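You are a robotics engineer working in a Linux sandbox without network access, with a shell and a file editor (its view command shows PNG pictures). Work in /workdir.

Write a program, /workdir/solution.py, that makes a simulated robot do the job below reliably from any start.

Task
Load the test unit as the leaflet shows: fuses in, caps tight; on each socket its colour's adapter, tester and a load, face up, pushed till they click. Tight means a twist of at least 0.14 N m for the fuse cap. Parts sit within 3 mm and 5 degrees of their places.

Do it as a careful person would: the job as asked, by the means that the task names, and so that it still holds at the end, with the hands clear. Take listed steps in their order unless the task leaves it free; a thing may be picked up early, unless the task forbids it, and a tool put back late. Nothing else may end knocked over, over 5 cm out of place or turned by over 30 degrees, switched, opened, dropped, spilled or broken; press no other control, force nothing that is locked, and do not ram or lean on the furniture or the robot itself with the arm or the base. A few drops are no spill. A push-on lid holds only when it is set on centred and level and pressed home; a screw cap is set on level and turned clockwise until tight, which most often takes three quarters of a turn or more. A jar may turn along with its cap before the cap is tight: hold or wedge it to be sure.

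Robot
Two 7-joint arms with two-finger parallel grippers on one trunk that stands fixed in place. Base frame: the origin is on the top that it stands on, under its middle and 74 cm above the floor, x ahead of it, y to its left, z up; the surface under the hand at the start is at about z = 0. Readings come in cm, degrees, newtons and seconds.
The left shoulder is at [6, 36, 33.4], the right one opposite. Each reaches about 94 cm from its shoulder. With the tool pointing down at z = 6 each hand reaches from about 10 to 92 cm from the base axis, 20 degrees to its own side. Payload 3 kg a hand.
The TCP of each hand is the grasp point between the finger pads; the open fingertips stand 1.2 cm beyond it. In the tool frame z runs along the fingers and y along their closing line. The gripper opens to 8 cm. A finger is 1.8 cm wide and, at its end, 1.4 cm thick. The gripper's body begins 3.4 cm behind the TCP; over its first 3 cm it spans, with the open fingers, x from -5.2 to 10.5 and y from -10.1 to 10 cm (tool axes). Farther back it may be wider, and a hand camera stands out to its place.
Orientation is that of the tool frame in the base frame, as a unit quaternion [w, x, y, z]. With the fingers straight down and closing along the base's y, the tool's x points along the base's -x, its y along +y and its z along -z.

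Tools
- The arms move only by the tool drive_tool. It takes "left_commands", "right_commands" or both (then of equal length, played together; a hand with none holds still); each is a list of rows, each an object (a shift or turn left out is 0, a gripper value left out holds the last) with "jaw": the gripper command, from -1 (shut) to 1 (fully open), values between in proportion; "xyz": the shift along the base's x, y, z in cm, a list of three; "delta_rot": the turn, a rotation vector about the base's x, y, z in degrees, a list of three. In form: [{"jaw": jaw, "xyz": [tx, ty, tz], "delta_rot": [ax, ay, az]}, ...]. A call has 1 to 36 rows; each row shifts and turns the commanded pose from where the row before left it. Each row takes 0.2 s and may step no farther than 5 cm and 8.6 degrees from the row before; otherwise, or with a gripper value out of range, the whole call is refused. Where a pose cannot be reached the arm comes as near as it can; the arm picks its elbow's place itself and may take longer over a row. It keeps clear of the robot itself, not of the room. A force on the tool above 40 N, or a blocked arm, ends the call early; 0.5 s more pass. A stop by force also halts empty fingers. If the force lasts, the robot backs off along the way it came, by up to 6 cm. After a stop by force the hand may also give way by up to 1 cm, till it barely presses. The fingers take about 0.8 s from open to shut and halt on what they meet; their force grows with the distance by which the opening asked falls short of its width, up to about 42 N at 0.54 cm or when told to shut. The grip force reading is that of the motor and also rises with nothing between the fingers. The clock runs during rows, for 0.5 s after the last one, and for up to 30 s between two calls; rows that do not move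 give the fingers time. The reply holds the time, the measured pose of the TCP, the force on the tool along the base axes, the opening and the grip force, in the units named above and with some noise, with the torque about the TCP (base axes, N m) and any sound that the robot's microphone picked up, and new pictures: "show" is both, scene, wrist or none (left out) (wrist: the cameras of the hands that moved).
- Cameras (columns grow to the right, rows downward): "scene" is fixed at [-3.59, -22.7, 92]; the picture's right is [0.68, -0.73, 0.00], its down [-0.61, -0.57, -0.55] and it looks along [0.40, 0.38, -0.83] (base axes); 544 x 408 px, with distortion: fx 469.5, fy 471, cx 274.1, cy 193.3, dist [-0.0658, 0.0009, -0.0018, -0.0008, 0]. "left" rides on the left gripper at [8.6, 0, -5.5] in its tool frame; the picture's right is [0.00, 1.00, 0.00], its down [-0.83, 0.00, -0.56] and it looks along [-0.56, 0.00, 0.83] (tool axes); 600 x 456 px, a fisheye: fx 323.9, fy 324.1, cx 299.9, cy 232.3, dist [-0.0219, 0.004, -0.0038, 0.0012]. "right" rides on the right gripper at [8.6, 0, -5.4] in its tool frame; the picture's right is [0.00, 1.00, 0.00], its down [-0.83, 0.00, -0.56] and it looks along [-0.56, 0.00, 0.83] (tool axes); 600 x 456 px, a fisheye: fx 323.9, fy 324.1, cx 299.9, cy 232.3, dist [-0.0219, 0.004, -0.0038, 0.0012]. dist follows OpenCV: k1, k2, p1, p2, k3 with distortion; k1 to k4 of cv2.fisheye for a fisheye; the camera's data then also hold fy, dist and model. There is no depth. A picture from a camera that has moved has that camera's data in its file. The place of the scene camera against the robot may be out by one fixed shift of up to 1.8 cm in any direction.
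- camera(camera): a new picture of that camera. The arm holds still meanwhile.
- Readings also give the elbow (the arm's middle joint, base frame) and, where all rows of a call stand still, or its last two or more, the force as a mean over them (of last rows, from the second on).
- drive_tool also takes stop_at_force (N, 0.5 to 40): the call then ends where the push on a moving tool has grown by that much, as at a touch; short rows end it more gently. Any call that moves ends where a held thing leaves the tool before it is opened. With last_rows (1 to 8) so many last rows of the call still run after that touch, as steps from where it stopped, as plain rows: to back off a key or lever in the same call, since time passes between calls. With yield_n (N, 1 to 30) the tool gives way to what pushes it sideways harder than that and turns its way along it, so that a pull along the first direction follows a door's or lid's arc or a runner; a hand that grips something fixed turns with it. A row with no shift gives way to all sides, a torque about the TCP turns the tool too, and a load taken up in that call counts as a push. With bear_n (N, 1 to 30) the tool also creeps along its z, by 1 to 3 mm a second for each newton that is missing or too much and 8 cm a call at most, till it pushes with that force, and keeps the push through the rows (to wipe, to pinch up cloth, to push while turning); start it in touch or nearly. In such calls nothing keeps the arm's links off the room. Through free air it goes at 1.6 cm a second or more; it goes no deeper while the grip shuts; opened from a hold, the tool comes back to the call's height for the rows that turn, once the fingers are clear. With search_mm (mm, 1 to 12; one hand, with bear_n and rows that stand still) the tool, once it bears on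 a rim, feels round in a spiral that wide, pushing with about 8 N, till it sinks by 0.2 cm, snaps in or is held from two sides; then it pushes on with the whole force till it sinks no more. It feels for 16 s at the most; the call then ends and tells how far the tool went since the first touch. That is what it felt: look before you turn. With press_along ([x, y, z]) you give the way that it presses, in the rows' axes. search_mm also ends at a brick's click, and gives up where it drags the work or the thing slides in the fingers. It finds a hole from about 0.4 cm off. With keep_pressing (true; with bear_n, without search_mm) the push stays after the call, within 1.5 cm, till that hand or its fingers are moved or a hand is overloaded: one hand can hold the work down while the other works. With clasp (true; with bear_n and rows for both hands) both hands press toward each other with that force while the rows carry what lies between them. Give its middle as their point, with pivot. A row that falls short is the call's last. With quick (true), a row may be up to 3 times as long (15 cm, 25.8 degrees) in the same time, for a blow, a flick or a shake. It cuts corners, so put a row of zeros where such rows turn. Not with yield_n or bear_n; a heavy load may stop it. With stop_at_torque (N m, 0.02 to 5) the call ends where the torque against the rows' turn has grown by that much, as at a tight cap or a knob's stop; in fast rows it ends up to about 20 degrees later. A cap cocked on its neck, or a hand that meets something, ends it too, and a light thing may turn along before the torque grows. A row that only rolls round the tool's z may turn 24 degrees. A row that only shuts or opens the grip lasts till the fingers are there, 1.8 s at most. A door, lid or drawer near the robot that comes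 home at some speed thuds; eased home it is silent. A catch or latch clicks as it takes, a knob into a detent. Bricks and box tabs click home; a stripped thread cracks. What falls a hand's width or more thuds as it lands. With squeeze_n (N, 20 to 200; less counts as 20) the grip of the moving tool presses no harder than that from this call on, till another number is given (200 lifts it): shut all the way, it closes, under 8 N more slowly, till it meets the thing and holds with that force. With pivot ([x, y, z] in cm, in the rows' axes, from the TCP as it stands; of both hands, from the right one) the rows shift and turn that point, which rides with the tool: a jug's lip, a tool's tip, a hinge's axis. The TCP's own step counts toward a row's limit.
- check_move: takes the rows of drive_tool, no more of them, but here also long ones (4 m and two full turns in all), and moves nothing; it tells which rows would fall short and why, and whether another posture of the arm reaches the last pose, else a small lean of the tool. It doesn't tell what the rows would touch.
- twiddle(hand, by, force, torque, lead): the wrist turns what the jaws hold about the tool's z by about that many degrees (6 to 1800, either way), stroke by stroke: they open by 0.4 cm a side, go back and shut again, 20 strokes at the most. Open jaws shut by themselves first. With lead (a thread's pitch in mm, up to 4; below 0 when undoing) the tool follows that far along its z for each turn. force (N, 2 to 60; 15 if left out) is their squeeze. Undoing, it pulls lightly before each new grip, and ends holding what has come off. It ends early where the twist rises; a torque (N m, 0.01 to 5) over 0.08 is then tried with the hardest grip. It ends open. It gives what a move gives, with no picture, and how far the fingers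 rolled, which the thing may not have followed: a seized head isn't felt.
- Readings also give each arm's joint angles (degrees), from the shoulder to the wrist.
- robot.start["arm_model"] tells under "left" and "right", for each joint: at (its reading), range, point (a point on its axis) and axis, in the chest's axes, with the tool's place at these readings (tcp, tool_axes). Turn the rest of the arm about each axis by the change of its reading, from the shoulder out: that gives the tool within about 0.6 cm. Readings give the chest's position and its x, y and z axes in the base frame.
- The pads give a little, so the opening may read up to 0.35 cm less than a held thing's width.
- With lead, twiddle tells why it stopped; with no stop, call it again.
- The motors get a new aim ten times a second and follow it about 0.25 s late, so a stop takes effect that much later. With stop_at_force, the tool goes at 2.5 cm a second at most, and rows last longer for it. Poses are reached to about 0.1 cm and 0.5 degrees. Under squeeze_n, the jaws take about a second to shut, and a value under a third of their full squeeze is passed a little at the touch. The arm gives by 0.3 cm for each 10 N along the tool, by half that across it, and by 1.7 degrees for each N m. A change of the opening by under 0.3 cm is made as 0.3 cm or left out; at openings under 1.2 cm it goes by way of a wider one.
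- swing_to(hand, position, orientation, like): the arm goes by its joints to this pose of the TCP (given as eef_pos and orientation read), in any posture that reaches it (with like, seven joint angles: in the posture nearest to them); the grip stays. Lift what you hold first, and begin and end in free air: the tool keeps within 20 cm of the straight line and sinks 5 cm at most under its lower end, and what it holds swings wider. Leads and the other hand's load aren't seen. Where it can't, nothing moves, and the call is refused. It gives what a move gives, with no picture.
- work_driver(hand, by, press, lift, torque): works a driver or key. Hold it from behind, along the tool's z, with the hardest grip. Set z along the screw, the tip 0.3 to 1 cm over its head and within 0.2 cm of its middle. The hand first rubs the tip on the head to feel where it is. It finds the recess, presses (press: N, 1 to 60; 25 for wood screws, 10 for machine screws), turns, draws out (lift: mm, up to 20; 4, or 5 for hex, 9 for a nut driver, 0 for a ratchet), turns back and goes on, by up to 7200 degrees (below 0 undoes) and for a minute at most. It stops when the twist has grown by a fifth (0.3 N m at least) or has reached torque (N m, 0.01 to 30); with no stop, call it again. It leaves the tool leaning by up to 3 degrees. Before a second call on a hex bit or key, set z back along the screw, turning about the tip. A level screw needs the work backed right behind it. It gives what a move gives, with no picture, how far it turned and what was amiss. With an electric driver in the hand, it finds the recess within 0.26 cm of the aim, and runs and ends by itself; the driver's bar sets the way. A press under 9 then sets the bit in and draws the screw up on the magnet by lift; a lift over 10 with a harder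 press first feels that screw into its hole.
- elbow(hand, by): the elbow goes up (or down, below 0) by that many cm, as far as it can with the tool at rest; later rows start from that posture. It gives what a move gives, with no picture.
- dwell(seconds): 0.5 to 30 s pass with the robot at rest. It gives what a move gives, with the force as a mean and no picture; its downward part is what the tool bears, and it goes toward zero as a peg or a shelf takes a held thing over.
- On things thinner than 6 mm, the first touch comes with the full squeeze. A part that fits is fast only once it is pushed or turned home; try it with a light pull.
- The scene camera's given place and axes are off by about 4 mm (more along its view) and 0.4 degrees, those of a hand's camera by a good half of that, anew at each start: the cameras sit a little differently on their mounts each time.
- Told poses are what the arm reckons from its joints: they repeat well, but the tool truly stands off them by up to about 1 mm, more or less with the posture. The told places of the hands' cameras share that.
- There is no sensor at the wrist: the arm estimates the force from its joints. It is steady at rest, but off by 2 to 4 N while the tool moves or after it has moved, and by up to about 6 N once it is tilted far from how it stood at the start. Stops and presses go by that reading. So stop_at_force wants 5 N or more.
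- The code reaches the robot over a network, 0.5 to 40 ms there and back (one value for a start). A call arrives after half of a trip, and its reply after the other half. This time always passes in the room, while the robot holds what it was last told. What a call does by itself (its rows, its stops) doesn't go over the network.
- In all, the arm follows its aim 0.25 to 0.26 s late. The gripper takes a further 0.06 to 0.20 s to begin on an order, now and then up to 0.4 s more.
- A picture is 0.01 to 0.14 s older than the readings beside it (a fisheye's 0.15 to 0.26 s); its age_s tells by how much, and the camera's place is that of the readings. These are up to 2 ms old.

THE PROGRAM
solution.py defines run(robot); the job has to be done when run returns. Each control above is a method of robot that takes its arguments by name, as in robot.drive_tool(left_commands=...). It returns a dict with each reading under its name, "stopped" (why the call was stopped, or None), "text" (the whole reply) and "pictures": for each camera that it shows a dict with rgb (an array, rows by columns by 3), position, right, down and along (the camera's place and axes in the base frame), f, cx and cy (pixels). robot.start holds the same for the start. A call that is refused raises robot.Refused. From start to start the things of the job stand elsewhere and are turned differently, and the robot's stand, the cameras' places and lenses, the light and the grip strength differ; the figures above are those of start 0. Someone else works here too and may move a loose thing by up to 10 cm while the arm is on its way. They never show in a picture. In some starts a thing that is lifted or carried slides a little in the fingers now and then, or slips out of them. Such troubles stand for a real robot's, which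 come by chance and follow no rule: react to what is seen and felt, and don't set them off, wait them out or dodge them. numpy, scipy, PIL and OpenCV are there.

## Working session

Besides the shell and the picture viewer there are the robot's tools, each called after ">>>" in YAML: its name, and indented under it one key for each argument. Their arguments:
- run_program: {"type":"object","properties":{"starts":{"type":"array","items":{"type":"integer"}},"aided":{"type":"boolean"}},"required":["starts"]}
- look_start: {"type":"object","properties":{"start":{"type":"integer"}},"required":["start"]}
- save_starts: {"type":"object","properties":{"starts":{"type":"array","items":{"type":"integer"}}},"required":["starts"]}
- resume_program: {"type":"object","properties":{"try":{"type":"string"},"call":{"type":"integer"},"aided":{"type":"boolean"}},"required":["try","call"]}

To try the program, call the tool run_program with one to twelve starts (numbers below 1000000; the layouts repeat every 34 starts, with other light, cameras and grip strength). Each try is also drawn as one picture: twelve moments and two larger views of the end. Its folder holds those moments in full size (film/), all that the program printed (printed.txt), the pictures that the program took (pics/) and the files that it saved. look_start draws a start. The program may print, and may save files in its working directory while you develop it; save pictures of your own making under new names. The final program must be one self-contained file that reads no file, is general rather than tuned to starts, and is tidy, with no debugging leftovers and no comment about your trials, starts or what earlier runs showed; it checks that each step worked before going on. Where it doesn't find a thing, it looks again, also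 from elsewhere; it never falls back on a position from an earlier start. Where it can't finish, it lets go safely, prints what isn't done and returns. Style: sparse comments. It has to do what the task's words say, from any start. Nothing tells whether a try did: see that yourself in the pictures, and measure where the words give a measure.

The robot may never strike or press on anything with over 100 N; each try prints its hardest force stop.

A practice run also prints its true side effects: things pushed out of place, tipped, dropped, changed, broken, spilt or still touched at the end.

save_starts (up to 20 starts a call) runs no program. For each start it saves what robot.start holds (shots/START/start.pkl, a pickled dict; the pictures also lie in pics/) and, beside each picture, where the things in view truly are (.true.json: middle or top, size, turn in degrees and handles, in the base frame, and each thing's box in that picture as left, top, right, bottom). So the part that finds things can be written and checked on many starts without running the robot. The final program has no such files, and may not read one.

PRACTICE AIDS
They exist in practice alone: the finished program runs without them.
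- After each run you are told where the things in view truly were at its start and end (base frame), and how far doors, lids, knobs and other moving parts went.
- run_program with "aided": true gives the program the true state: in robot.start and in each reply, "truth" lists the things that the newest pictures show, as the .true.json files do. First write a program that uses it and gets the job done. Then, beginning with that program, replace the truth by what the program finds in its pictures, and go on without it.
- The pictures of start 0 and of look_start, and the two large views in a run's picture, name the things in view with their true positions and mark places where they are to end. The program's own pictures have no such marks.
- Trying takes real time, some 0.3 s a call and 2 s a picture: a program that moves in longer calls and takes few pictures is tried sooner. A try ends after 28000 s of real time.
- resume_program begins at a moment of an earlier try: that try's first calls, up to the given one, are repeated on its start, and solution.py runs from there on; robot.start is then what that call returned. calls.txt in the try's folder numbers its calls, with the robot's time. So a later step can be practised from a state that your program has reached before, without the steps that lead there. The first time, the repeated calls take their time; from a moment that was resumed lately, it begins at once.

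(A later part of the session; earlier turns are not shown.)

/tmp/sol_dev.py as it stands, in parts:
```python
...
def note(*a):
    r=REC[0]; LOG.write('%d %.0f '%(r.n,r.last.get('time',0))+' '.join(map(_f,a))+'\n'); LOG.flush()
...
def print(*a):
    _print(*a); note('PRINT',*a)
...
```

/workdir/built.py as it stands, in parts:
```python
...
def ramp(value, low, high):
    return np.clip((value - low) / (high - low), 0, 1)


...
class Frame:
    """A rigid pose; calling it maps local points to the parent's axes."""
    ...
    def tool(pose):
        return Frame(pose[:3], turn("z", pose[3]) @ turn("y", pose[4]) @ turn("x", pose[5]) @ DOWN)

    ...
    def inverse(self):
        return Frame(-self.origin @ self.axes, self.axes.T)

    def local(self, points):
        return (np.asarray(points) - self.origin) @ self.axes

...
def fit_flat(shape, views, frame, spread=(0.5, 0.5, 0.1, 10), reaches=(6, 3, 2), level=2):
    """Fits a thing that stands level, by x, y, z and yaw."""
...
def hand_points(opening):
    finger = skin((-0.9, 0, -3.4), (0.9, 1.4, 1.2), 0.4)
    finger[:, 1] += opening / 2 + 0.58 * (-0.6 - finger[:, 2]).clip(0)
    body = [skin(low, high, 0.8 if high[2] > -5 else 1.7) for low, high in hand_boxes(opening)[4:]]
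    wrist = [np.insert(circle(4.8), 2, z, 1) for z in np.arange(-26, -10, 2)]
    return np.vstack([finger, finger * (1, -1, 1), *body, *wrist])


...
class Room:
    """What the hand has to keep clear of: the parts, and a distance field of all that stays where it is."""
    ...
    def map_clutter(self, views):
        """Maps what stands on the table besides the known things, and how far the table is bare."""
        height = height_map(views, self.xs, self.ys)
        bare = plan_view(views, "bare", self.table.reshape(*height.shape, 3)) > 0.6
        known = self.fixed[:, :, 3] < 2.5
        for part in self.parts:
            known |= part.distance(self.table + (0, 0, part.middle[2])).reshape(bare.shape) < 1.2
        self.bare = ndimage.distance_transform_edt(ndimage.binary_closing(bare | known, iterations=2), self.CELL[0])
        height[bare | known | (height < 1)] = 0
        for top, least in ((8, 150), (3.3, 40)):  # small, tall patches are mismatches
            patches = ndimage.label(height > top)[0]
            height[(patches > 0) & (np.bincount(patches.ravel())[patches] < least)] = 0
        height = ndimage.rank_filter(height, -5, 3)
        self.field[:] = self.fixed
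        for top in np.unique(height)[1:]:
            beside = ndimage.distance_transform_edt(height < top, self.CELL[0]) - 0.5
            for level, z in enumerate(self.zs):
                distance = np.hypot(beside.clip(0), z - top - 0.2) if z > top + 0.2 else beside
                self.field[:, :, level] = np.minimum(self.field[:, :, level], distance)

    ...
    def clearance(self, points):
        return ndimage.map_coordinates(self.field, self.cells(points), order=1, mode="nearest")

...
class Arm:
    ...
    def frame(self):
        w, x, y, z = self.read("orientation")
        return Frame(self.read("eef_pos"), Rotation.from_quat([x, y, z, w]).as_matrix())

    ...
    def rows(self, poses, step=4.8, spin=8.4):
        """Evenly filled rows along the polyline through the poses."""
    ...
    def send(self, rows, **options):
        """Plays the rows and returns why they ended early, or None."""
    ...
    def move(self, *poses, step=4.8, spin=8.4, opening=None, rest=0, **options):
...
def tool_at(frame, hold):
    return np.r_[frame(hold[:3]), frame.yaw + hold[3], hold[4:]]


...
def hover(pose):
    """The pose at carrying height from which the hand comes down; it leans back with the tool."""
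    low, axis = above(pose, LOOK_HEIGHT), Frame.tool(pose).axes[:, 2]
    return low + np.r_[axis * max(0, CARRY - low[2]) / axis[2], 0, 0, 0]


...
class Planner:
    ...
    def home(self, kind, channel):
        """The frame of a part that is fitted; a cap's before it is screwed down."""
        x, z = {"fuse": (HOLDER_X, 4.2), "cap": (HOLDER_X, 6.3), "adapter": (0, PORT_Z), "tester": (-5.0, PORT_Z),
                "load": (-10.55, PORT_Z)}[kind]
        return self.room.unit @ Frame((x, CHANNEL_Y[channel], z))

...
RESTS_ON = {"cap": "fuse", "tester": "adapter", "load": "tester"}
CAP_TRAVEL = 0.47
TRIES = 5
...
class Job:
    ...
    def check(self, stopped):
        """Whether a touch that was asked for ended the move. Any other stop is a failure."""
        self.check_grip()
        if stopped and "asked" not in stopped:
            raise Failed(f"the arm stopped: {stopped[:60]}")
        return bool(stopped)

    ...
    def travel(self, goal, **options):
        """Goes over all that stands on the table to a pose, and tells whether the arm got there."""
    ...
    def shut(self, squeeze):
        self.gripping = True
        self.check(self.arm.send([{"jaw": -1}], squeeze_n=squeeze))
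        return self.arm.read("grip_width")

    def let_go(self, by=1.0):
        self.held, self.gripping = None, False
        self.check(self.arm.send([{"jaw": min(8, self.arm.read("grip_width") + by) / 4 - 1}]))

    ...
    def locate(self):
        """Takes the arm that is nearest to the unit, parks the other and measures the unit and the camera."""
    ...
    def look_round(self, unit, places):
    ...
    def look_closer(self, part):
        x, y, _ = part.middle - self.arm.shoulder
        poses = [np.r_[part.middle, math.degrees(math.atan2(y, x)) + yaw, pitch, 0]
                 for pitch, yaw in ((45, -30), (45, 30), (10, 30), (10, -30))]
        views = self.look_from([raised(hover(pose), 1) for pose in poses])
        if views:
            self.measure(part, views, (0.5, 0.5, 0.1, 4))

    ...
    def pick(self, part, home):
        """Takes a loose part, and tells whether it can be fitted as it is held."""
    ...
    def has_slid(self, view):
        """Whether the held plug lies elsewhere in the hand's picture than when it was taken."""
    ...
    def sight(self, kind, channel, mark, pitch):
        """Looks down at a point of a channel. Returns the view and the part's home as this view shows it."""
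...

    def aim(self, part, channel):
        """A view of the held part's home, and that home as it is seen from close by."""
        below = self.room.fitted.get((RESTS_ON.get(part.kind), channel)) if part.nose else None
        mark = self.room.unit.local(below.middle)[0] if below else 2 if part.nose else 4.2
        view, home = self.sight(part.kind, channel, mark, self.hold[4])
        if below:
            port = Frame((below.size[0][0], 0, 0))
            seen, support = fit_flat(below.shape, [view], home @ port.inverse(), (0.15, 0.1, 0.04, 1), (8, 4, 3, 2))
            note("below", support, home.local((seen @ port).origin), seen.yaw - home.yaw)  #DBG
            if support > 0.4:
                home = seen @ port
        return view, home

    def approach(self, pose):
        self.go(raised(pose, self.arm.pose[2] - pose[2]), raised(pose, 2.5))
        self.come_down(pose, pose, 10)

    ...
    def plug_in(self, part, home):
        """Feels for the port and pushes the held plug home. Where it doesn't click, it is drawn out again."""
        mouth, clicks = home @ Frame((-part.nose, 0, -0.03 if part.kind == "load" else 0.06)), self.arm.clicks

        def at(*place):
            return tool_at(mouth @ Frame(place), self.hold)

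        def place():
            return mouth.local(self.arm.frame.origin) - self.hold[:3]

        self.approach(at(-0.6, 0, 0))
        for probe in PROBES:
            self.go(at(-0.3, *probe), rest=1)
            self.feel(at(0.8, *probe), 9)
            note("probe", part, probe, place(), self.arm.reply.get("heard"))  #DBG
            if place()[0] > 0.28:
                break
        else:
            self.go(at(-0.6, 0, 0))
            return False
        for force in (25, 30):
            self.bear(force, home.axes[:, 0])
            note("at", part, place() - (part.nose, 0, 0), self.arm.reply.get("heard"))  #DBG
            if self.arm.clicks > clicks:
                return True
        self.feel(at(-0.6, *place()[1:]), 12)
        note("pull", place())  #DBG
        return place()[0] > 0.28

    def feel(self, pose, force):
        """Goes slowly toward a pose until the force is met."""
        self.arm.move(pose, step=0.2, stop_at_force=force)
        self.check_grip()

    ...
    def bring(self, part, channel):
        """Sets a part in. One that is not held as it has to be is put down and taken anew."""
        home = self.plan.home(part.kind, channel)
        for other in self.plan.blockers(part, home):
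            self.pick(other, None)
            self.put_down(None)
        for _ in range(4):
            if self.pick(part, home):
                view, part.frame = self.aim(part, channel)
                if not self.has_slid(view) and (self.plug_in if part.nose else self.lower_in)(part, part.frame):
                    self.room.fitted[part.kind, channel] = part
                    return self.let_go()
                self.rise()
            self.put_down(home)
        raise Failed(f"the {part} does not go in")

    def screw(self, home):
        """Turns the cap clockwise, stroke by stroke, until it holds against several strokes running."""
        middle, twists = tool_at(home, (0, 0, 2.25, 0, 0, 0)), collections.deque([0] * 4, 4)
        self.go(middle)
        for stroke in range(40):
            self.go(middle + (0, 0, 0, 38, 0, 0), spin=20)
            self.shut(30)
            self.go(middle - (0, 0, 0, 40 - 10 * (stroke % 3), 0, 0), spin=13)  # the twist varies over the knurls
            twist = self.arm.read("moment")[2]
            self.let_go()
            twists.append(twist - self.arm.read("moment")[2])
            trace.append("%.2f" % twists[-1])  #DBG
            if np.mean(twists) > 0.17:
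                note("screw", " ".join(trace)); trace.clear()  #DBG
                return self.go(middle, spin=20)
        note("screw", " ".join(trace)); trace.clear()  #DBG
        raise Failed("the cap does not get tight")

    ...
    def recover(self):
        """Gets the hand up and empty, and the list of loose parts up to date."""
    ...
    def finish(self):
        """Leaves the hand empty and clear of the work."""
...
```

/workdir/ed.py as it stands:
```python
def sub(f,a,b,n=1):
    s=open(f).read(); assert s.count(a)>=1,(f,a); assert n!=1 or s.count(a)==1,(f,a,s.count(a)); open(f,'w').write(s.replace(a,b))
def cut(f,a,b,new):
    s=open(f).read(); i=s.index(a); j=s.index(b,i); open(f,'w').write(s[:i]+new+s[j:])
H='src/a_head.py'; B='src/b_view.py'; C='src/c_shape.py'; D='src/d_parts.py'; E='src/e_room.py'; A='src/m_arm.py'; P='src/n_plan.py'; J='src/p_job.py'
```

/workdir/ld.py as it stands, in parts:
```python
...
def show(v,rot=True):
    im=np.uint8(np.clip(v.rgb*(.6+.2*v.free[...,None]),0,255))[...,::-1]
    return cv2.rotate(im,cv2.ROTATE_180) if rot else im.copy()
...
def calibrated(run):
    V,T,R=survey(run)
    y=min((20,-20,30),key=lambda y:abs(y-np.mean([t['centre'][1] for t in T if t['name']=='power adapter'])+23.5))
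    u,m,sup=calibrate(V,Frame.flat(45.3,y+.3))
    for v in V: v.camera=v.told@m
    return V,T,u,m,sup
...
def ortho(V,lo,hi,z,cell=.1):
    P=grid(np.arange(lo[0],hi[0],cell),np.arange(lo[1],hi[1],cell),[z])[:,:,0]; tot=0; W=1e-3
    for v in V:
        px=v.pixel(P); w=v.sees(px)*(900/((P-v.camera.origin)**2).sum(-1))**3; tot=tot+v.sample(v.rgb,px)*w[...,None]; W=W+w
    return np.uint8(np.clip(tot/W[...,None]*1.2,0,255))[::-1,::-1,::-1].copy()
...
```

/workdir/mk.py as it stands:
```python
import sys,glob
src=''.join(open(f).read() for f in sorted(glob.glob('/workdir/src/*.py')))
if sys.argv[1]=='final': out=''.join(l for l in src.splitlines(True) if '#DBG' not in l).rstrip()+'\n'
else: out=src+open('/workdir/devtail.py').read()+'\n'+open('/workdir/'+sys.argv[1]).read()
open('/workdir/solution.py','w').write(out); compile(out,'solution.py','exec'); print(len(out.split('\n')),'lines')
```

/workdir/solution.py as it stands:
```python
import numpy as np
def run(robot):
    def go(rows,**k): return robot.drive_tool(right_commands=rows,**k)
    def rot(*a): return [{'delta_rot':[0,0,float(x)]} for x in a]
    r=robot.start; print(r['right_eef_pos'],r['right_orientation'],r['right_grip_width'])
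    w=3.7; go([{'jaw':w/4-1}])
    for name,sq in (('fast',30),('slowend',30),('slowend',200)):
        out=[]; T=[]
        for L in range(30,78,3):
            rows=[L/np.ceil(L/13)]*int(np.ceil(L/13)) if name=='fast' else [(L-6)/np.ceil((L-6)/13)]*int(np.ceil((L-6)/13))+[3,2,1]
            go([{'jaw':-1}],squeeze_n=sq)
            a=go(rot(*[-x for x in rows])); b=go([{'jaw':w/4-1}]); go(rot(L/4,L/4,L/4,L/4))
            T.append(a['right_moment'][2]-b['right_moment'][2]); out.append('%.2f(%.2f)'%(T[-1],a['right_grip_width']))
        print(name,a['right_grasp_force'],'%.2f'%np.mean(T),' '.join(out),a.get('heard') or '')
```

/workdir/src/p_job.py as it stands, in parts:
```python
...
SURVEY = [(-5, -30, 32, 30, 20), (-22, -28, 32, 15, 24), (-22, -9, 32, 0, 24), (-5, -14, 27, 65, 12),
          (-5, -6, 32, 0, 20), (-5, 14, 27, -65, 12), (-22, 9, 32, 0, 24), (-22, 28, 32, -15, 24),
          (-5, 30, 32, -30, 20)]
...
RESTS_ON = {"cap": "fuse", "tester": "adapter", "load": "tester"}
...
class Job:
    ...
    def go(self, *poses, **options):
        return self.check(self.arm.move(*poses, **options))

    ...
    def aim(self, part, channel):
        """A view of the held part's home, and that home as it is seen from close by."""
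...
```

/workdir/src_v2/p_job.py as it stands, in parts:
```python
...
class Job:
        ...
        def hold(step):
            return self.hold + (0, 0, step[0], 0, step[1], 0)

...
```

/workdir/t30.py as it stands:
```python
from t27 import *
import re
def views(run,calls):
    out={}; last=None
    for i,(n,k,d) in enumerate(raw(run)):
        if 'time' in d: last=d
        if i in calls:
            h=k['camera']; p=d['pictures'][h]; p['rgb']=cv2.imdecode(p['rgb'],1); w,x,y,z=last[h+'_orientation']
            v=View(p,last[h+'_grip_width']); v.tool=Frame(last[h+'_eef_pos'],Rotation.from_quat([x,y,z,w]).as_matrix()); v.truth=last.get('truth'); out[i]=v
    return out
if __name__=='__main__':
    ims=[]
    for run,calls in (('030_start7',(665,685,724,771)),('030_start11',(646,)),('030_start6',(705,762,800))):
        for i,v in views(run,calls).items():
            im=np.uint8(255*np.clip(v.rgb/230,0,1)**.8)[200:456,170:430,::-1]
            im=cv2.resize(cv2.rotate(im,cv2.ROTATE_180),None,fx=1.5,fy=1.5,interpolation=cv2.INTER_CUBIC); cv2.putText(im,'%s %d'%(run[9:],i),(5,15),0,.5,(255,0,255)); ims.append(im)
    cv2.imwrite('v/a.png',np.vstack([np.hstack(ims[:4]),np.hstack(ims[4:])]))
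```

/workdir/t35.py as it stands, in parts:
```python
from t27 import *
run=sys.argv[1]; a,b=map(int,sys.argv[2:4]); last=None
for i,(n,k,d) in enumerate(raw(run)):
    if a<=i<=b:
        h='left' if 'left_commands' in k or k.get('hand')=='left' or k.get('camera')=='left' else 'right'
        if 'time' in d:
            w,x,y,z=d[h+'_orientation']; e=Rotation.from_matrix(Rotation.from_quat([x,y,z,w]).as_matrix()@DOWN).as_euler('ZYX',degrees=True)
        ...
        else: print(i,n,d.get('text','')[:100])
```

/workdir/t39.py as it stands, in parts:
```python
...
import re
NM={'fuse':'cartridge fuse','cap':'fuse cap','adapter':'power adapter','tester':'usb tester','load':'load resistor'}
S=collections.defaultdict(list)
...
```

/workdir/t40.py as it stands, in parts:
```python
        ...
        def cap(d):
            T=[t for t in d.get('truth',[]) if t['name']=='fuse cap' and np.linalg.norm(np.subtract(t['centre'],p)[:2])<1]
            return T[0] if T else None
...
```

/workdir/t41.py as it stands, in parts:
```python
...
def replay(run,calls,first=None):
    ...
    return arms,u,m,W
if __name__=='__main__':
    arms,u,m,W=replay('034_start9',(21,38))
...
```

```bash
cd /workdir && python3 - <<'X'
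from ed import *
cut(J,'''            self.shut(30)
            self.go(middle - ''','''            twist = self''','''            self.shut(40)
            end = middle - (0, 0, 0, 34 - 10 * (stroke % 3), 0, 0)  # the twist varies over the knurls
            self.check(self.arm.send(self.arm.rows([end], spin=13) + [{"delta_rot": [0, 0, -by]} for by in (3, 2, 1)]))
''')
X
for s in 13 19 20 21; do grep -B2 "in the hand's way" runs/036_start$s/log.txt | grep -v low | cut -c1-120; done; grep -B3 "in the hand's way" runs/036_start9/log.txt | cut -c1-120
cat > t43.py <<'E'
from t41 import *
def mapview(run,calls,marks=()):
    arms,u,m,W=replay(run,calls)
    room=Room(u,arms); room.map_clutter(W)
    h=np.zeros(room.field.shape[:2])
    for l,z in enumerate(room.zs): h[room.field[:,:,l]<0]=z
    im=cv2.applyColorMap(np.uint8(np.clip(h*20,0,255)),cv2.COLORMAP_JET)[::-1,::-1]
    o=ortho(W,room.low[:2],room.low[:2]+np.array(h.shape)*.35-.01,6,.35)
    return np.vstack([im,o])
if __name__=='__main__':
    cv2.imwrite('v/a.png',cv2.resize(np.hstack([mapview(r,(0,20)) for r in sys.argv[1:]]),None,fx=2,fy=2))
E
python3 t43.py 036_start19 036_start21
```

```text
714 959 pick load [-11.18 -31.58] 2.45 [-2.4 0 0.59 0 -15 0] 4.30 True
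720 970 PRINT blue channel, load: something is in the hand's way
--
740 990 pick load [-11.15 -31.57] 7.79 [-3.2 0 0.7 180 35 0] 4.30 False
747 1014 PRINT green channel, load: something is in the hand's way
741 1018 pick load [-9.04 -29.73] 1.90 [-3.2 0 0.5 0 0 0] 4.30 True
747 1028 PRINT green channel, load: something is in the hand's way
--
766 1048 pick load [-9.05 -29.8] 0.85 [-2.4 0 0.5 0 0 0] 4.30 True
772 1066 PRINT blue channel, load: something is in the hand's way
--
791 1086 pick load [-9 -29.79] 2.61 [-3.2 0 0.59 0 15 0] 4.30 True
--
878 1224 pick load [-9.4 -29.79] 1.20 [-2.4 0 0.51 0 8 0] 4.30 True
884 1243 PRINT blue channel, load: something is in the hand's way
746 1014 pick load [-11.95 -29.89] 1.66 [-3.2 0 0.5 0 0 0] 4.30 True
752 1026 PRINT green channel, load: something is in the hand's way
--
771 1046 pick load [-11.96 -29.83] 1.10 [-2.4 0 0.5 0 0 0] 4.30 True
777 1064 PRINT blue channel, load: something is in the hand's way
--
796 1084 pick load [-11.85 -29.83] 6.32 [-2.4 0 0.51 180 8 0] 4.30 False
830 1144 pick load [-9.72 -32.24] 1.96 [-2.4 0 0.59 0 15 0] 4.30 True
836 1155 PRINT green channel, load: something is in the hand's way
--
878 1216 pick load [-9.72 -32.25] 7.22 [-3.2 0 0.51 180 8 0] 4.30 False
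884 1230 PRINT green channel, load: something is in the hand's way
647 857 seen 0.92 [-0.12 0 -0]
647 857 pick red tester [-15.89 -32.07] 4.39 [-4.3 0 0.79 0 15 0] 3.90 True
651 864 low 1 0.95 [0.02 0.17 0.07] 0.17
653 866 PRINT red channel, tester: something is in the hand's way
```

View /workdir/v/a.png

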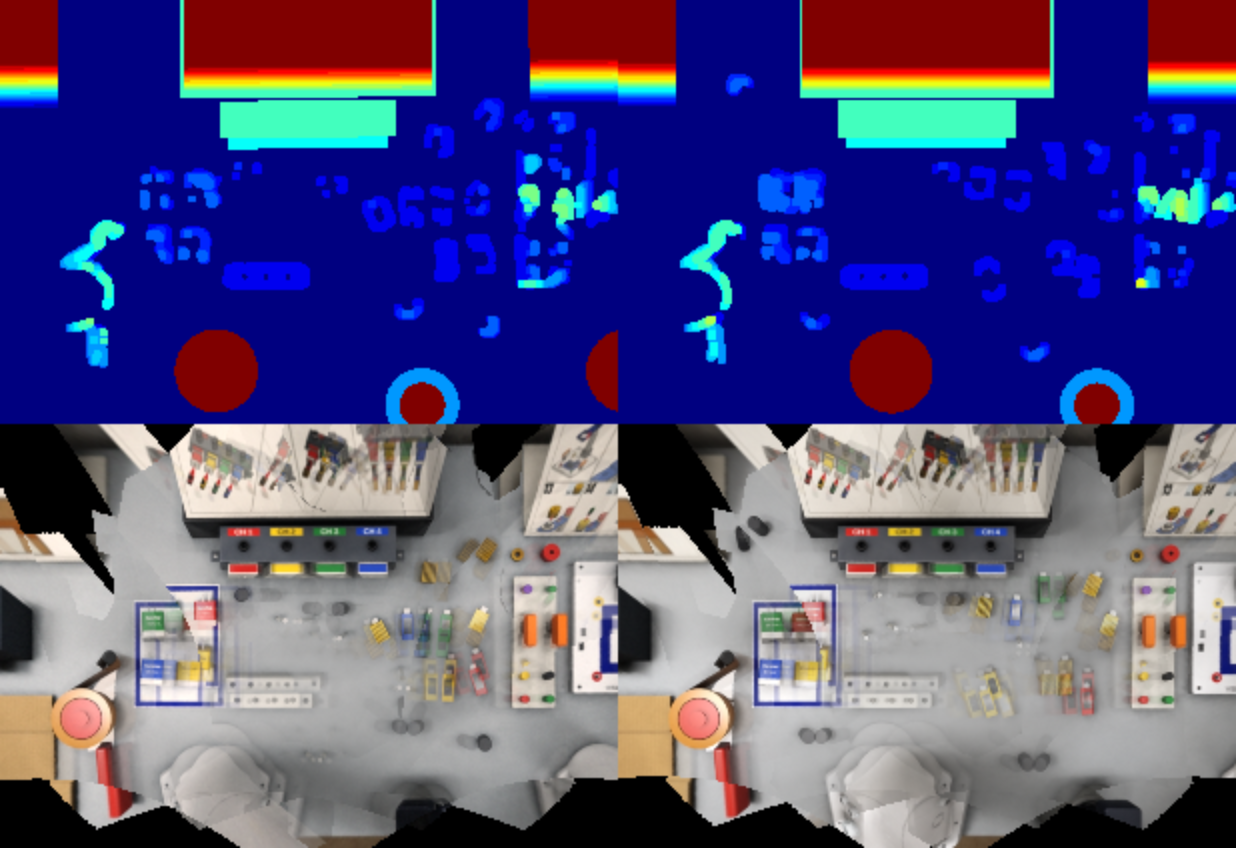

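```bash
cd /workdir && python3 t35.py 036_start19 744 748 | cut -c1-150; python3 - <<'E'
from t41 import *
arms,u,m,W=replay('036_start19',(0,20))
room=Room(u,arms); room.map_clutter(W)
V=views('036_start19',(745,770,746,744))
for i,v in V.items():
    P=v.tool(hand_points(4.3))-(0,0,3.6); c=room.clearance(P); j=c.argmin(); print(i,u.local(v.tool.origin),v.tool.yaw,c.min(),u.local(P[j]),hand_points(4.3)[j])
    print([ (t['name'],t['centre'],t['size']) for t in v.truth if t['name'] not in('cartridge fuse','fuse cap','power adapter','usb tester')])
h=np.zeros(room.field.shape[:2])
for l,z in enumerate(room.zs): h[room.field[:,:,l]<0]=z
X=room.xs-u.origin[0]; Y=room.ys-u.origin[1]
ix=np.flatnonzero((X>-19)&(X<-6))[::-2]; iy=np.flatnonzero((Y>-43)&(Y<-34))[::-2]
print(Y[iy].round(1))
for i in ix: print('%.1f'%X[i],h[i,iy].round(1))
cv2.imwrite('v/a.png',np.hstack([show(v) for v in V.values()]+[cv2.resize(ortho(W,u.origin[:2]+(-25,-48),u.origin[:2]+(-2,-25),7,.05),(456,456))]))
E
```

```text
744 drive_tool 3 {'stop_at_force': 12} 1026.0 [35.2, -9.39, 5.33] [-25.54  -0.47  -0.01] [-2.4, 0.7, -0.8] 4.25 [ 51.  28.   6. 129.  -7.  24.  37.] [
745 camera taken
746 drive_tool 1 {} 1026.8 [34.91, -9.26, 4.96] [-25.41   0.03   0.11] [-2.8, -0.3, -2.9] 4.25 [ 51.  28.   6. 129.  -7.  24.  37.] [19.3, 18.39, 57.4
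747 drive_tool 2 {'stop_at_force': 9} 1028.5 [34.82, -9.29, 3.26] [-25.54  -0.05  -0.22] [-2.5, 1.0, 0.1] 4.25 [ 51.  30.   6. 128.  -8.  22.  37.] [1
748 drive_tool 3 {} 1029.7 [34.89, -9.22, 12.94] [-25.54  -0.16  -0.2 ] [-0.6, -0.1, -2.3] 4.25 [ 48.  17.   9. 130.  -4.  33.  35.] [16.31, 22.48, 61Traceback (most recent call last):
  File "<stdin>", line 4, in <module>
  File "/workdir/t30.py", line 8, in views
    h=k['camera']; p=d['pictures'][h]; p['rgb']=cv2.imdecode(p['rgb'],1); w,x,y,z=last[h+'_orientation']
      ~^^^^^^^^^^
KeyError: 'camera'
```

```bash
cd /workdir && python3 - <<'E'
from t41 import *
arms,u,m,W=replay('036_start19',(0,20))
room=Room(u,arms); room.map_clutter(W)
V=views('036_start19',(745,770))
for i,v in V.items():
    P=v.tool(hand_points(4.3))-(0,0,3.6); c=room.clearance(P); j=c.argmin(); print(i,u.local(v.tool.origin),v.tool.yaw,c.min(),u.local(P[j]),hand_points(4.3)[j])
    print([ (t['name'],t['centre'],t['size']) for t in v.truth if t['name'] not in('cartridge fuse','fuse cap','power adapter','usb tester')])
h=np.zeros(room.field.shape[:2])
for l,z in enumerate(room.zs): h[room.field[:,:,l]<0]=z
X=room.xs-u.origin[0]; Y=room.ys-u.origin[1]
ix=np.flatnonzero((X>-19)&(X<-6))[::-2]; iy=np.flatnonzero((Y>-43)&(Y<-34))[::-2]
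print(Y[iy].round(1))
for i in ix: print('%.1f'%X[i],h[i,iy].round(1))
cv2.imwrite('v/a.png',np.hstack([show(v) for v in V.values()]+[cv2.resize(ortho(W,u.origin[:2]+(-25,-48),u.origin[:2]+(-2,-25),7,.05),(456,456))]))
E
```

```text
745 [ -9.88 -29.26   5.33] 154.45755788995532 -0.41627818 [-10.66 -31.27   1.3 ] [-0.18 -2.15  0.43]
[('load resistor', [32.8, 31.2, 3.1], [2.8, 2.0, 5.2]), ('load resistor', [36.4, -10.0, 1.0], [2.8, 2.0, 5.2]), ('load resistor', [46.5, -2.7, 1.0], [2.8, 2.0, 5.2])]
770 [ -9.4  -29.6    5.32] 154.12240373497542 -0.5 [ -7.65 -28.07   1.29] [-0.9   2.15  0.43]
[('load resistor', [32.8, 31.2, 3.1], [2.8, 2.0, 5.2]), ('load resistor', [36.4, -10.0, 1.0], [2.8, 2.0, 5.2]), ('load resistor', [46.5, -2.7, 1.0], [2.8, 2.0, 5.2])]
[-34.  -34.7 -35.4 -36.1 -36.8 -37.5 -38.2 -38.9 -39.6 -40.3 -41.  -41.7 -42.4]
-6.3 [0.  0.  0.  0.  1.4 5.6 5.6 5.6 5.6 0.  0.  0.  0. ]
-7.0 [0.  0.  0.  0.  5.6 5.6 6.3 6.3 6.3 0.  0.  0.  0. ]
-7.7 [0.  0.  0.  0.  5.6 6.3 6.3 6.3 6.3 5.6 0.  0.  0. ]
-8.4 [0.  0.  0.  0.  0.  5.6 5.6 6.3 6.3 5.6 0.  0.  0. ]
-9.1 [0.  0.  0.  0.  1.4 4.9 4.9 6.3 6.3 5.6 0.  0.  0. ]
-9.8 [0.  0.  0.  0.  1.4 2.1 5.6 5.6 5.6 5.6 0.  0.  0. ]
-10.5 [0.  0.  0.  0.  1.4 2.1 5.6 5.6 3.5 0.  0.  0.  0. ]
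-11.2 [0.  0.  0.  1.4 1.4 2.1 3.5 3.5 1.4 0.  0.  0.  0. ]
-11.9 [0.  0.  0.  1.4 1.4 2.1 2.1 2.1 0.  0.  0.  0.  0. ]
-12.6 [0.  0.  0.  1.4 1.4 1.4 1.4 0.  0.  0.  0.  0.  0. ]
-13.3 [0.  0.  0.  0.  1.4 1.4 0.  0.  0.  0.  0.  0.  0. ]
-14.0 [0.  0.  0.  0.  1.4 1.4 0.  0.  0.  0.  0.  0.  0. ]
-14.7 [0. 0. 0. 0. 0. 0. 0. 0. 0. 0. 0. 0. 0.]
-15.4 [0.  0.  0.  1.4 1.4 1.4 0.  0.  0.  0.  0.  0.  0. ]
-16.1 [0.  0.  0.  1.4 1.4 1.4 1.4 1.4 2.8 0.  0.  0.  0. ]
-16.8 [0.  0.  0.  1.4 1.4 1.4 1.4 2.8 2.8 2.8 0.  0.  0. ]
-17.5 [0.  0.  0.  1.4 1.4 1.4 1.4 2.8 2.8 2.8 0.  0.  1.4]
-18.2 [0.  0.  0.  1.4 1.4 1.4 2.1 2.8 2.8 2.8 0.  0.  2.1]
-18.9 [0.  0.  0.  1.4 1.4 1.4 1.4 0.  0.  0.  0.  0.  0. ]
```

View /workdir/v/a.png

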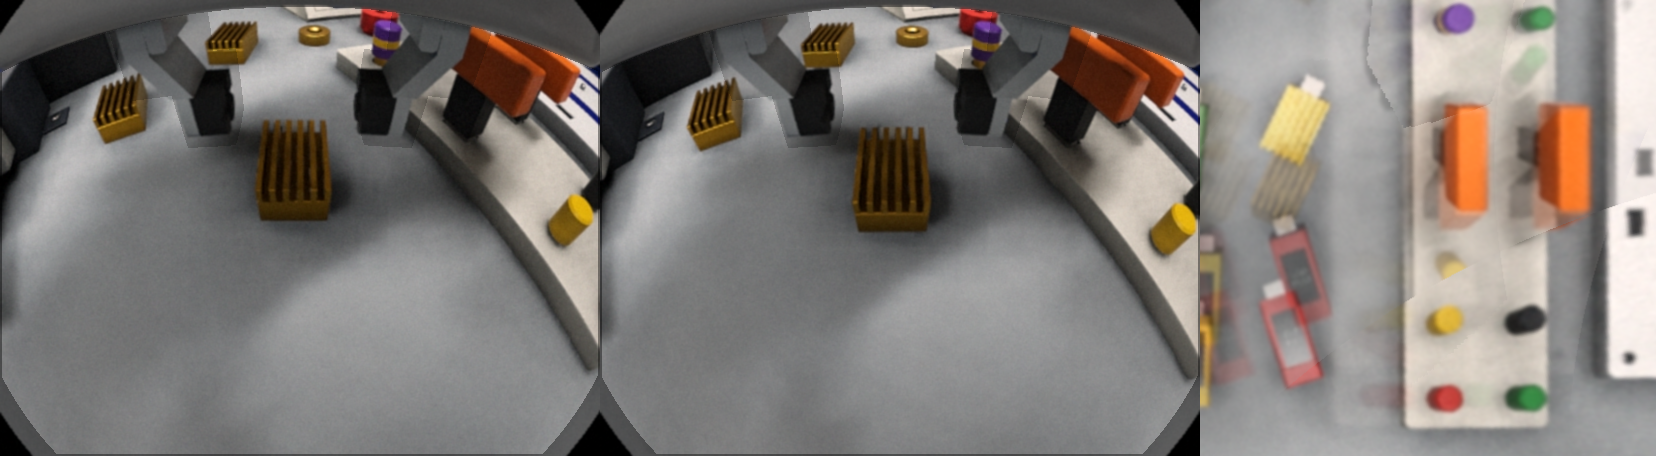

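```bash
cd /workdir && python3 - <<'X'
from ed import *
sub(E,'''self.CELL[0]) - 0.5
''','''self.CELL[0]) - 0.5 - ramp(top, 3.3, 5)
''')
cut(J,'    def aim(self, part, channel):','    def approach','''    def aim(self, part, channel):
        """Looks at the held part's home from close by. Returns the view and where the part has to go in."""
        below = self.room.fitted.get((RESTS_ON.get(part.kind), channel)) if part.nose else None
        mark = self.room.unit.local(below.middle)[0] if below else 2 if part.nose else 4.2
        view, part.frame = self.sight(part.kind, channel, mark, self.hold[4])
        if below:
            port = Frame((below.size[0][0], 0, 0))
            seen, support = fit_flat(below.shape, [view], part.frame @ port.inverse(), (0.15, 0.1, 0.04, 1), (8, 4, 3, 2))
            note("below", support, part.frame.local((seen @ port).origin), seen.yaw - part.frame.yaw)  #DBG
            if support > 0.4:
                return view, seen @ port
        return view, part.frame

''')
sub(J,'''                view, part.frame = self.aim(part, channel)
                if not self.has_slid(view) and (self.plug_in if part.nose else self.lower_in)(part, part.frame):''','''                view, port = self.aim(part, channel)
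                if not self.has_slid(view) and (self.plug_in if part.nose else self.lower_in)(part, port):''')
sub(J,'''            if self.arm.clicks > clicks:
                return True
''','''            if self.arm.clicks > clicks:
                self.straighten(part)
                return True
''')
sub(J,'''    def feel(self, pose''','''    def straighten(self, part):
        """Plugs have play and stay as they are left, so the held one is brought back into line with the socket."""
        x = part.frame.local(self.arm.frame.origin)[0] - self.hold[0]
        self.go(tool_at(part.frame @ Frame((x, 0, SAG[part.kind])), self.hold), rest=1)

    def feel(self, pose''')
sub(J,'''CAP_TRAVEL =''','''SAG = {"adapter": 0.07, "tester": 0.14, "load": 0.2}
CAP_TRAVEL =''')
X
cat > e6.py <<'E'
def main(robot):
    job=Job(robot); job.locate(); rng=np.random.default_rng(int(abs(robot.start['left_eef_pos'][0])*100))
    u=job.room.unit
    def truth(): return [t for t in job.arm.reply.get('truth',[])]
    first=True
    for part in [p for p in job.room.loose if p.nose]:
        try:
            job.recover(); job.pick(part,None)
            spot=job.plan.spot(part,job.hold,6,job.plan.home(part.kind,1))
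            pose=hover(tool_at(spot,job.hold)); job.travel(pose)
            tilt=pose+(0,0,rng.uniform(0,3),0,0,0); tilt[4]=rng.choice([0,20,55]); tilt[5]=rng.choice([-45,45])
            job.arm.move(tilt,rest=1); job.let_go(4); job.arm.move(pose,rest=2)
            part.frame=spot; job.room.loose.append(part)
            if first: print(truth()[:2]); first=False
        except Failed as e: print(e); job.stale=False
    note('SURVEY'); job.look_round(u,SURVEY); note('CLOSE')
    seen={}
    for n,k,d in [(0,0,job.arm.reply)]: pass
    for part in [p for p in job.room.loose if p.nose]:
        T=[t for t in truth() if t['name'][:4]=={'adapter':'powe','tester':'usb ','load':'load'}[part.kind]]
        note('part',part,part.middle)
        job.measure=lambda *a:None
        job.look_closer(part)
    job.finish()
E
python3 mk.py e6.py
```

```text
1516 lines
```

>>> run_program:
  starts: [1,2]
  aided: true

```text
start 1: the program ran to its end; ended at 74 s after 33 calls; force stops 0; side effects: none; picture: runs/038_start1/film.png
truly, at the start (base frame, cm): cartridge fuse middle [19.3, -6.0, 1.9], turned 4.0 degrees; cartridge fuse middle [26.6, 29.5, 1.9], turned -10.0 degrees; cartridge fuse middle [14.8, 7.6, 1.9], turned 1.0 degrees; cartridge fuse middle [39.1, 56.0, 1.9], turned 98.0 degrees; power adapter middle [37.8, 38.7, 1.6], turned -90.0 degrees; usb tester middle [25.7, -11.3, 0.8], turned -110.0 degrees; load resistor middle [25.1, 7.6, 1.0], turned -74.0 degrees; fuse cap middle [14.3, -1.5, 1.4], turned -132.0 degrees; power adapter middle [27.9, 40.8, 1.6], turned -89.0 degrees; usb tester middle [24.9, -3.3, 0.8], turned -120.0 degrees; load resistor middle [35.8, -12.3, 1.0], turned -111.0 degrees; fuse cap middle [14.5,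 16.6, 1.4], turned -166.0 degrees; power adapter middle [38.6, 46.8, 1.6], turned -87.0 degrees; usb tester middle [36.1, -3.7, 0.8], turned -72.0 degrees; load resistor middle [38.7, 9.2, 1.0], turned -120.0 degrees; fuse cap middle [61.9, 47.8, 1.4], turned -159.0 degrees
truly, at the end (base frame, cm): cartridge fuse middle [19.3, -6.0, 1.9], turned 4.0 degrees; cartridge fuse middle [26.6, 29.5, 1.9], turned -10.0 degrees; cartridge fuse middle [14.8, 7.6, 1.9], turned 1.0 degrees; cartridge fuse middle [39.1, 56.0, 1.9], turned 98.0 degrees; power adapter middle [37.8, 38.7, 1.6], turned -90.0 degrees; usb tester middle [25.7, -11.3, 0.8], turned -110.0 degrees; load resistor middle [25.1, 7.6, 1.0], turned -74.0 degrees; fuse cap middle [14.3, -1.5, 1.4], turned -132.0 degrees; power adapter middle [27.9, 40.8, 1.6], turned -89.0 degrees; usb tester middle [24.9, -3.3, 0.8], turned -120.0 degrees; load resistor middle [35.8, -12.3, 1.0], turned -111.0 degrees; fuse cap middle [14.5, 16.6, 1.4], turned -166.0 degrees; power adapter middle [32.4, 9.0, 1.4], turned 151.0 degrees; usb tester middle [36.1, -3.7, 0.8], turned -72.0 degrees; load resistor middle [39.1, 9.0, 1.0], turned -120.0 degrees; fuse cap middle [61.9, 47.8, 1.4], turned -159.0 degrees
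[{'name': 'cartridge fuse', 'centre': [19.3, -6.0, 1.9], 'size': [1.0, 1.0, 3.8], 'yaw': 4.0, 'tilt': 0, 'foot_top_z': [0.0, 3.8]}, {'name': 'cartridge fuse', 'centre': [26.6, 29.5, 1.9], 'size': [1.0, 1.0, 3.8], 'yaw': -10.0, 'tilt': 0, 'foot_top_z': [0.0, 3.8]}]
CRASH TypeError('must be real number, not dict') <genexpr>:1477 < _f:1477 < note:1480 < print:1483 < main:1505 < run:1487
end t=73.5 cpu=27 calls=33

start 2: the program ran to its end; ended at 69 s after 32 calls; force stops 0; side effects: none; picture: runs/038_start2/film.png
truly, at the start (base frame, cm): cartridge fuse middle [40.4, -27.0, 1.9], turned -94.0 degrees; cartridge fuse middle [36.1, -28.8, 1.9], turned -41.0 degrees; cartridge fuse middle [41.5, -10.6, 1.9], turned -27.0 degrees; cartridge fuse middle [30.4, -16.3, 1.9], turned -116.0 degrees; power adapter middle [37.6, 0.4, 1.6], turned -84.0 degrees; usb tester middle [22.6, -43.6, 0.8], turned -117.0 degrees; load resistor middle [23.8, -32.8, 1.0], turned -102.0 degrees; fuse cap middle [14.2, -5.9, 1.4], turned 111.0 degrees; power adapter middle [28.6, 0.0, 1.6], turned -94.0 degrees; usb tester middle [25.7, -38.2, 0.8], turned -91.0 degrees; load resistor middle [33.5, -52.6, 1.0], turned -102.0 degrees; fuse cap middle [38.3, -21.5, 1.4], turned -89.0 degrees; power adapter middle [38.4, 7.0, 1.6], turned -87.0 degrees; usb tester middle [33.3, -43.0, 0.8], turned -89.0 degrees; load resistor middle [48.1, -41.1, 1.0], turned -89.0 degrees; fuse cap middle [32.1, -26.5, 1.4], turned -90.0 degrees
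truly, at the end (base frame, cm): cartridge fuse middle [40.4, -27.0, 1.9], turned -94.0 degrees; cartridge fuse middle [36.1, -28.8, 1.9], turned -41.0 degrees; cartridge fuse middle [41.5, -10.6, 1.9], turned -27.0 degrees; cartridge fuse middle [30.4, -16.3, 1.9], turned -116.0 degrees; power adapter middle [37.6, 0.4, 1.6], turned -84.0 degrees; usb tester middle [22.6, -43.6, 0.8], turned -117.0 degrees; load resistor middle [23.8, -32.8, 1.0], turned -102.0 degrees; fuse cap middle [14.2, -5.9, 1.4], turned 111.0 degrees; power adapter middle [28.6, 0.0, 1.6], turned -94.0 degrees; usb tester middle [25.7, -38.2, 0.8], turned -91.0 degrees; load resistor middle [33.5, -52.6, 1.0], turned -102.0 degrees; fuse cap middle [38.3, -21.5, 1.4], turned -89.0 degrees; power adapter middle [38.4, 7.0, 1.6], turned -87.0 degrees; usb tester middle [33.3, -43.0, 0.8], turned -89.0 degrees; load resistor middle [48.1, -41.1, 1.0], turned -89.0 degrees; fuse cap middle [32.1, -26.5, 1.4], turned -90.0 degrees
[{'name': 'cartridge fuse', 'centre': [40.4, -27.0, 1.9], 'size': [1.0, 1.0, 3.8], 'yaw': -94.0, 'tilt': 0, 'foot_top_z': [0.0, 3.8]}, {'name': 'cartridge fuse', 'centre': [36.1, -28.8, 1.9], 'size': [1.0, 1.0, 3.8], 'yaw': -41.0, 'tilt': 0, 'foot_top_z': [0.0, 3.8]}]
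CRASH TypeError('must be real number, not dict') <genexpr>:1477 < _f:1477 < note:1480 < print:1483 < main:1505 < run:1487
end t=69.4 cpu=26 calls=32
```

```bash
cd /workdir && ls && wc -l src/*.py && cat mk.py && cat e6.py && cat full.py
```

```text
__pycache__
a.txt
b.txt
ba.pkl
ba.py
base.py
base2.py
built.py
cal.pkl
det
devtail.py
dist.py
e1.py
e2.py
e3.py
e4.py
e5.py
e6.py
ed.py
fa.npy
fb.npy
fitunit.py
full.py
ik2.py
kin.py
kin2.py
ld.py
lg.py
lst.py
m2.py
meas.py
mk.py
pics
runs
shots
solution.py
src
src_v1
src_v2
start0
t1.py
t10.py
t11.py
t12.py
t13.py
t14.py
t15.py
t16.py
t17.py
t18.py
t19.py
t2.py
t20.py
t21.py
t22.py
t23.py
t24.py
t25.py
t26.py
t27.py
t28.py
t29.py
t3.py
t30.py
t31.py
t32.py
t33.py
t34.py
t35.py
t36.py
t37.py
t38.py
t39.py
t4.py
t40.py
t41.py
t42.py
t43.py
t5.py
t6.py
t6c.py
t7.py
t8.py
t9.py
tools.py
unitfit.pkl
v
vis.py
   92 src/a_head.py
  134 src/b_view.py
  156 src/c_shape.py
  158 src/d_parts.py
  111 src/e_room.py
  137 src/m_arm.py
  172 src/n_plan.py
  486 src/p_job.py
 1446 total
import sys,glob
src=''.join(open(f).read() for f in sorted(glob.glob('/workdir/src/*.py')))
if sys.argv[1]=='final': out=''.join(l for l in src.splitlines(True) if '#DBG' not in l).rstrip()+'\n'
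else: out=src+open('/workdir/devtail.py').read()+'\n'+open('/workdir/'+sys.argv[1]).read()
open('/workdir/solution.py','w').write(out); compile(out,'solution.py','exec'); print(len(out.split('\n')),'lines')
def main(robot):
    job=Job(robot); job.locate(); rng=np.random.default_rng(int(abs(robot.start['left_eef_pos'][0])*100))
    u=job.room.unit
    def truth(): return [t for t in job.arm.reply.get('truth',[])]
    first=True
    for part in [p for p in job.room.loose if p.nose]:
        try:
            job.recover(); job.pick(part,None)
            spot=job.plan.spot(part,job.hold,6,job.plan.home(part.kind,1))
            pose=hover(tool_at(spot,job.hold)); job.travel(pose)
            tilt=pose+(0,0,rng.uniform(0,3),0,0,0); tilt[4]=rng.choice([0,20,55]); tilt[5]=rng.choice([-45,45])
            job.arm.move(tilt,rest=1); job.let_go(4); job.arm.move(pose,rest=2)
            part.frame=spot; job.room.loose.append(part)
            if first: print(truth()[:2]); first=False
        except Failed as e: print(e); job.stale=False
    note('SURVEY'); job.look_round(u,SURVEY); note('CLOSE')
    seen={}
    for n,k,d in [(0,0,job.arm.reply)]: pass
    for part in [p for p in job.room.loose if p.nose]:
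        T=[t for t in truth() if t['name'][:4]=={'adapter':'powe','tester':'usb ','load':'load'}[part.kind]]
        note('part',part,part.middle)
        job.measure=lambda *a:None
        job.look_closer(part)
    job.finish()
main=_run
```

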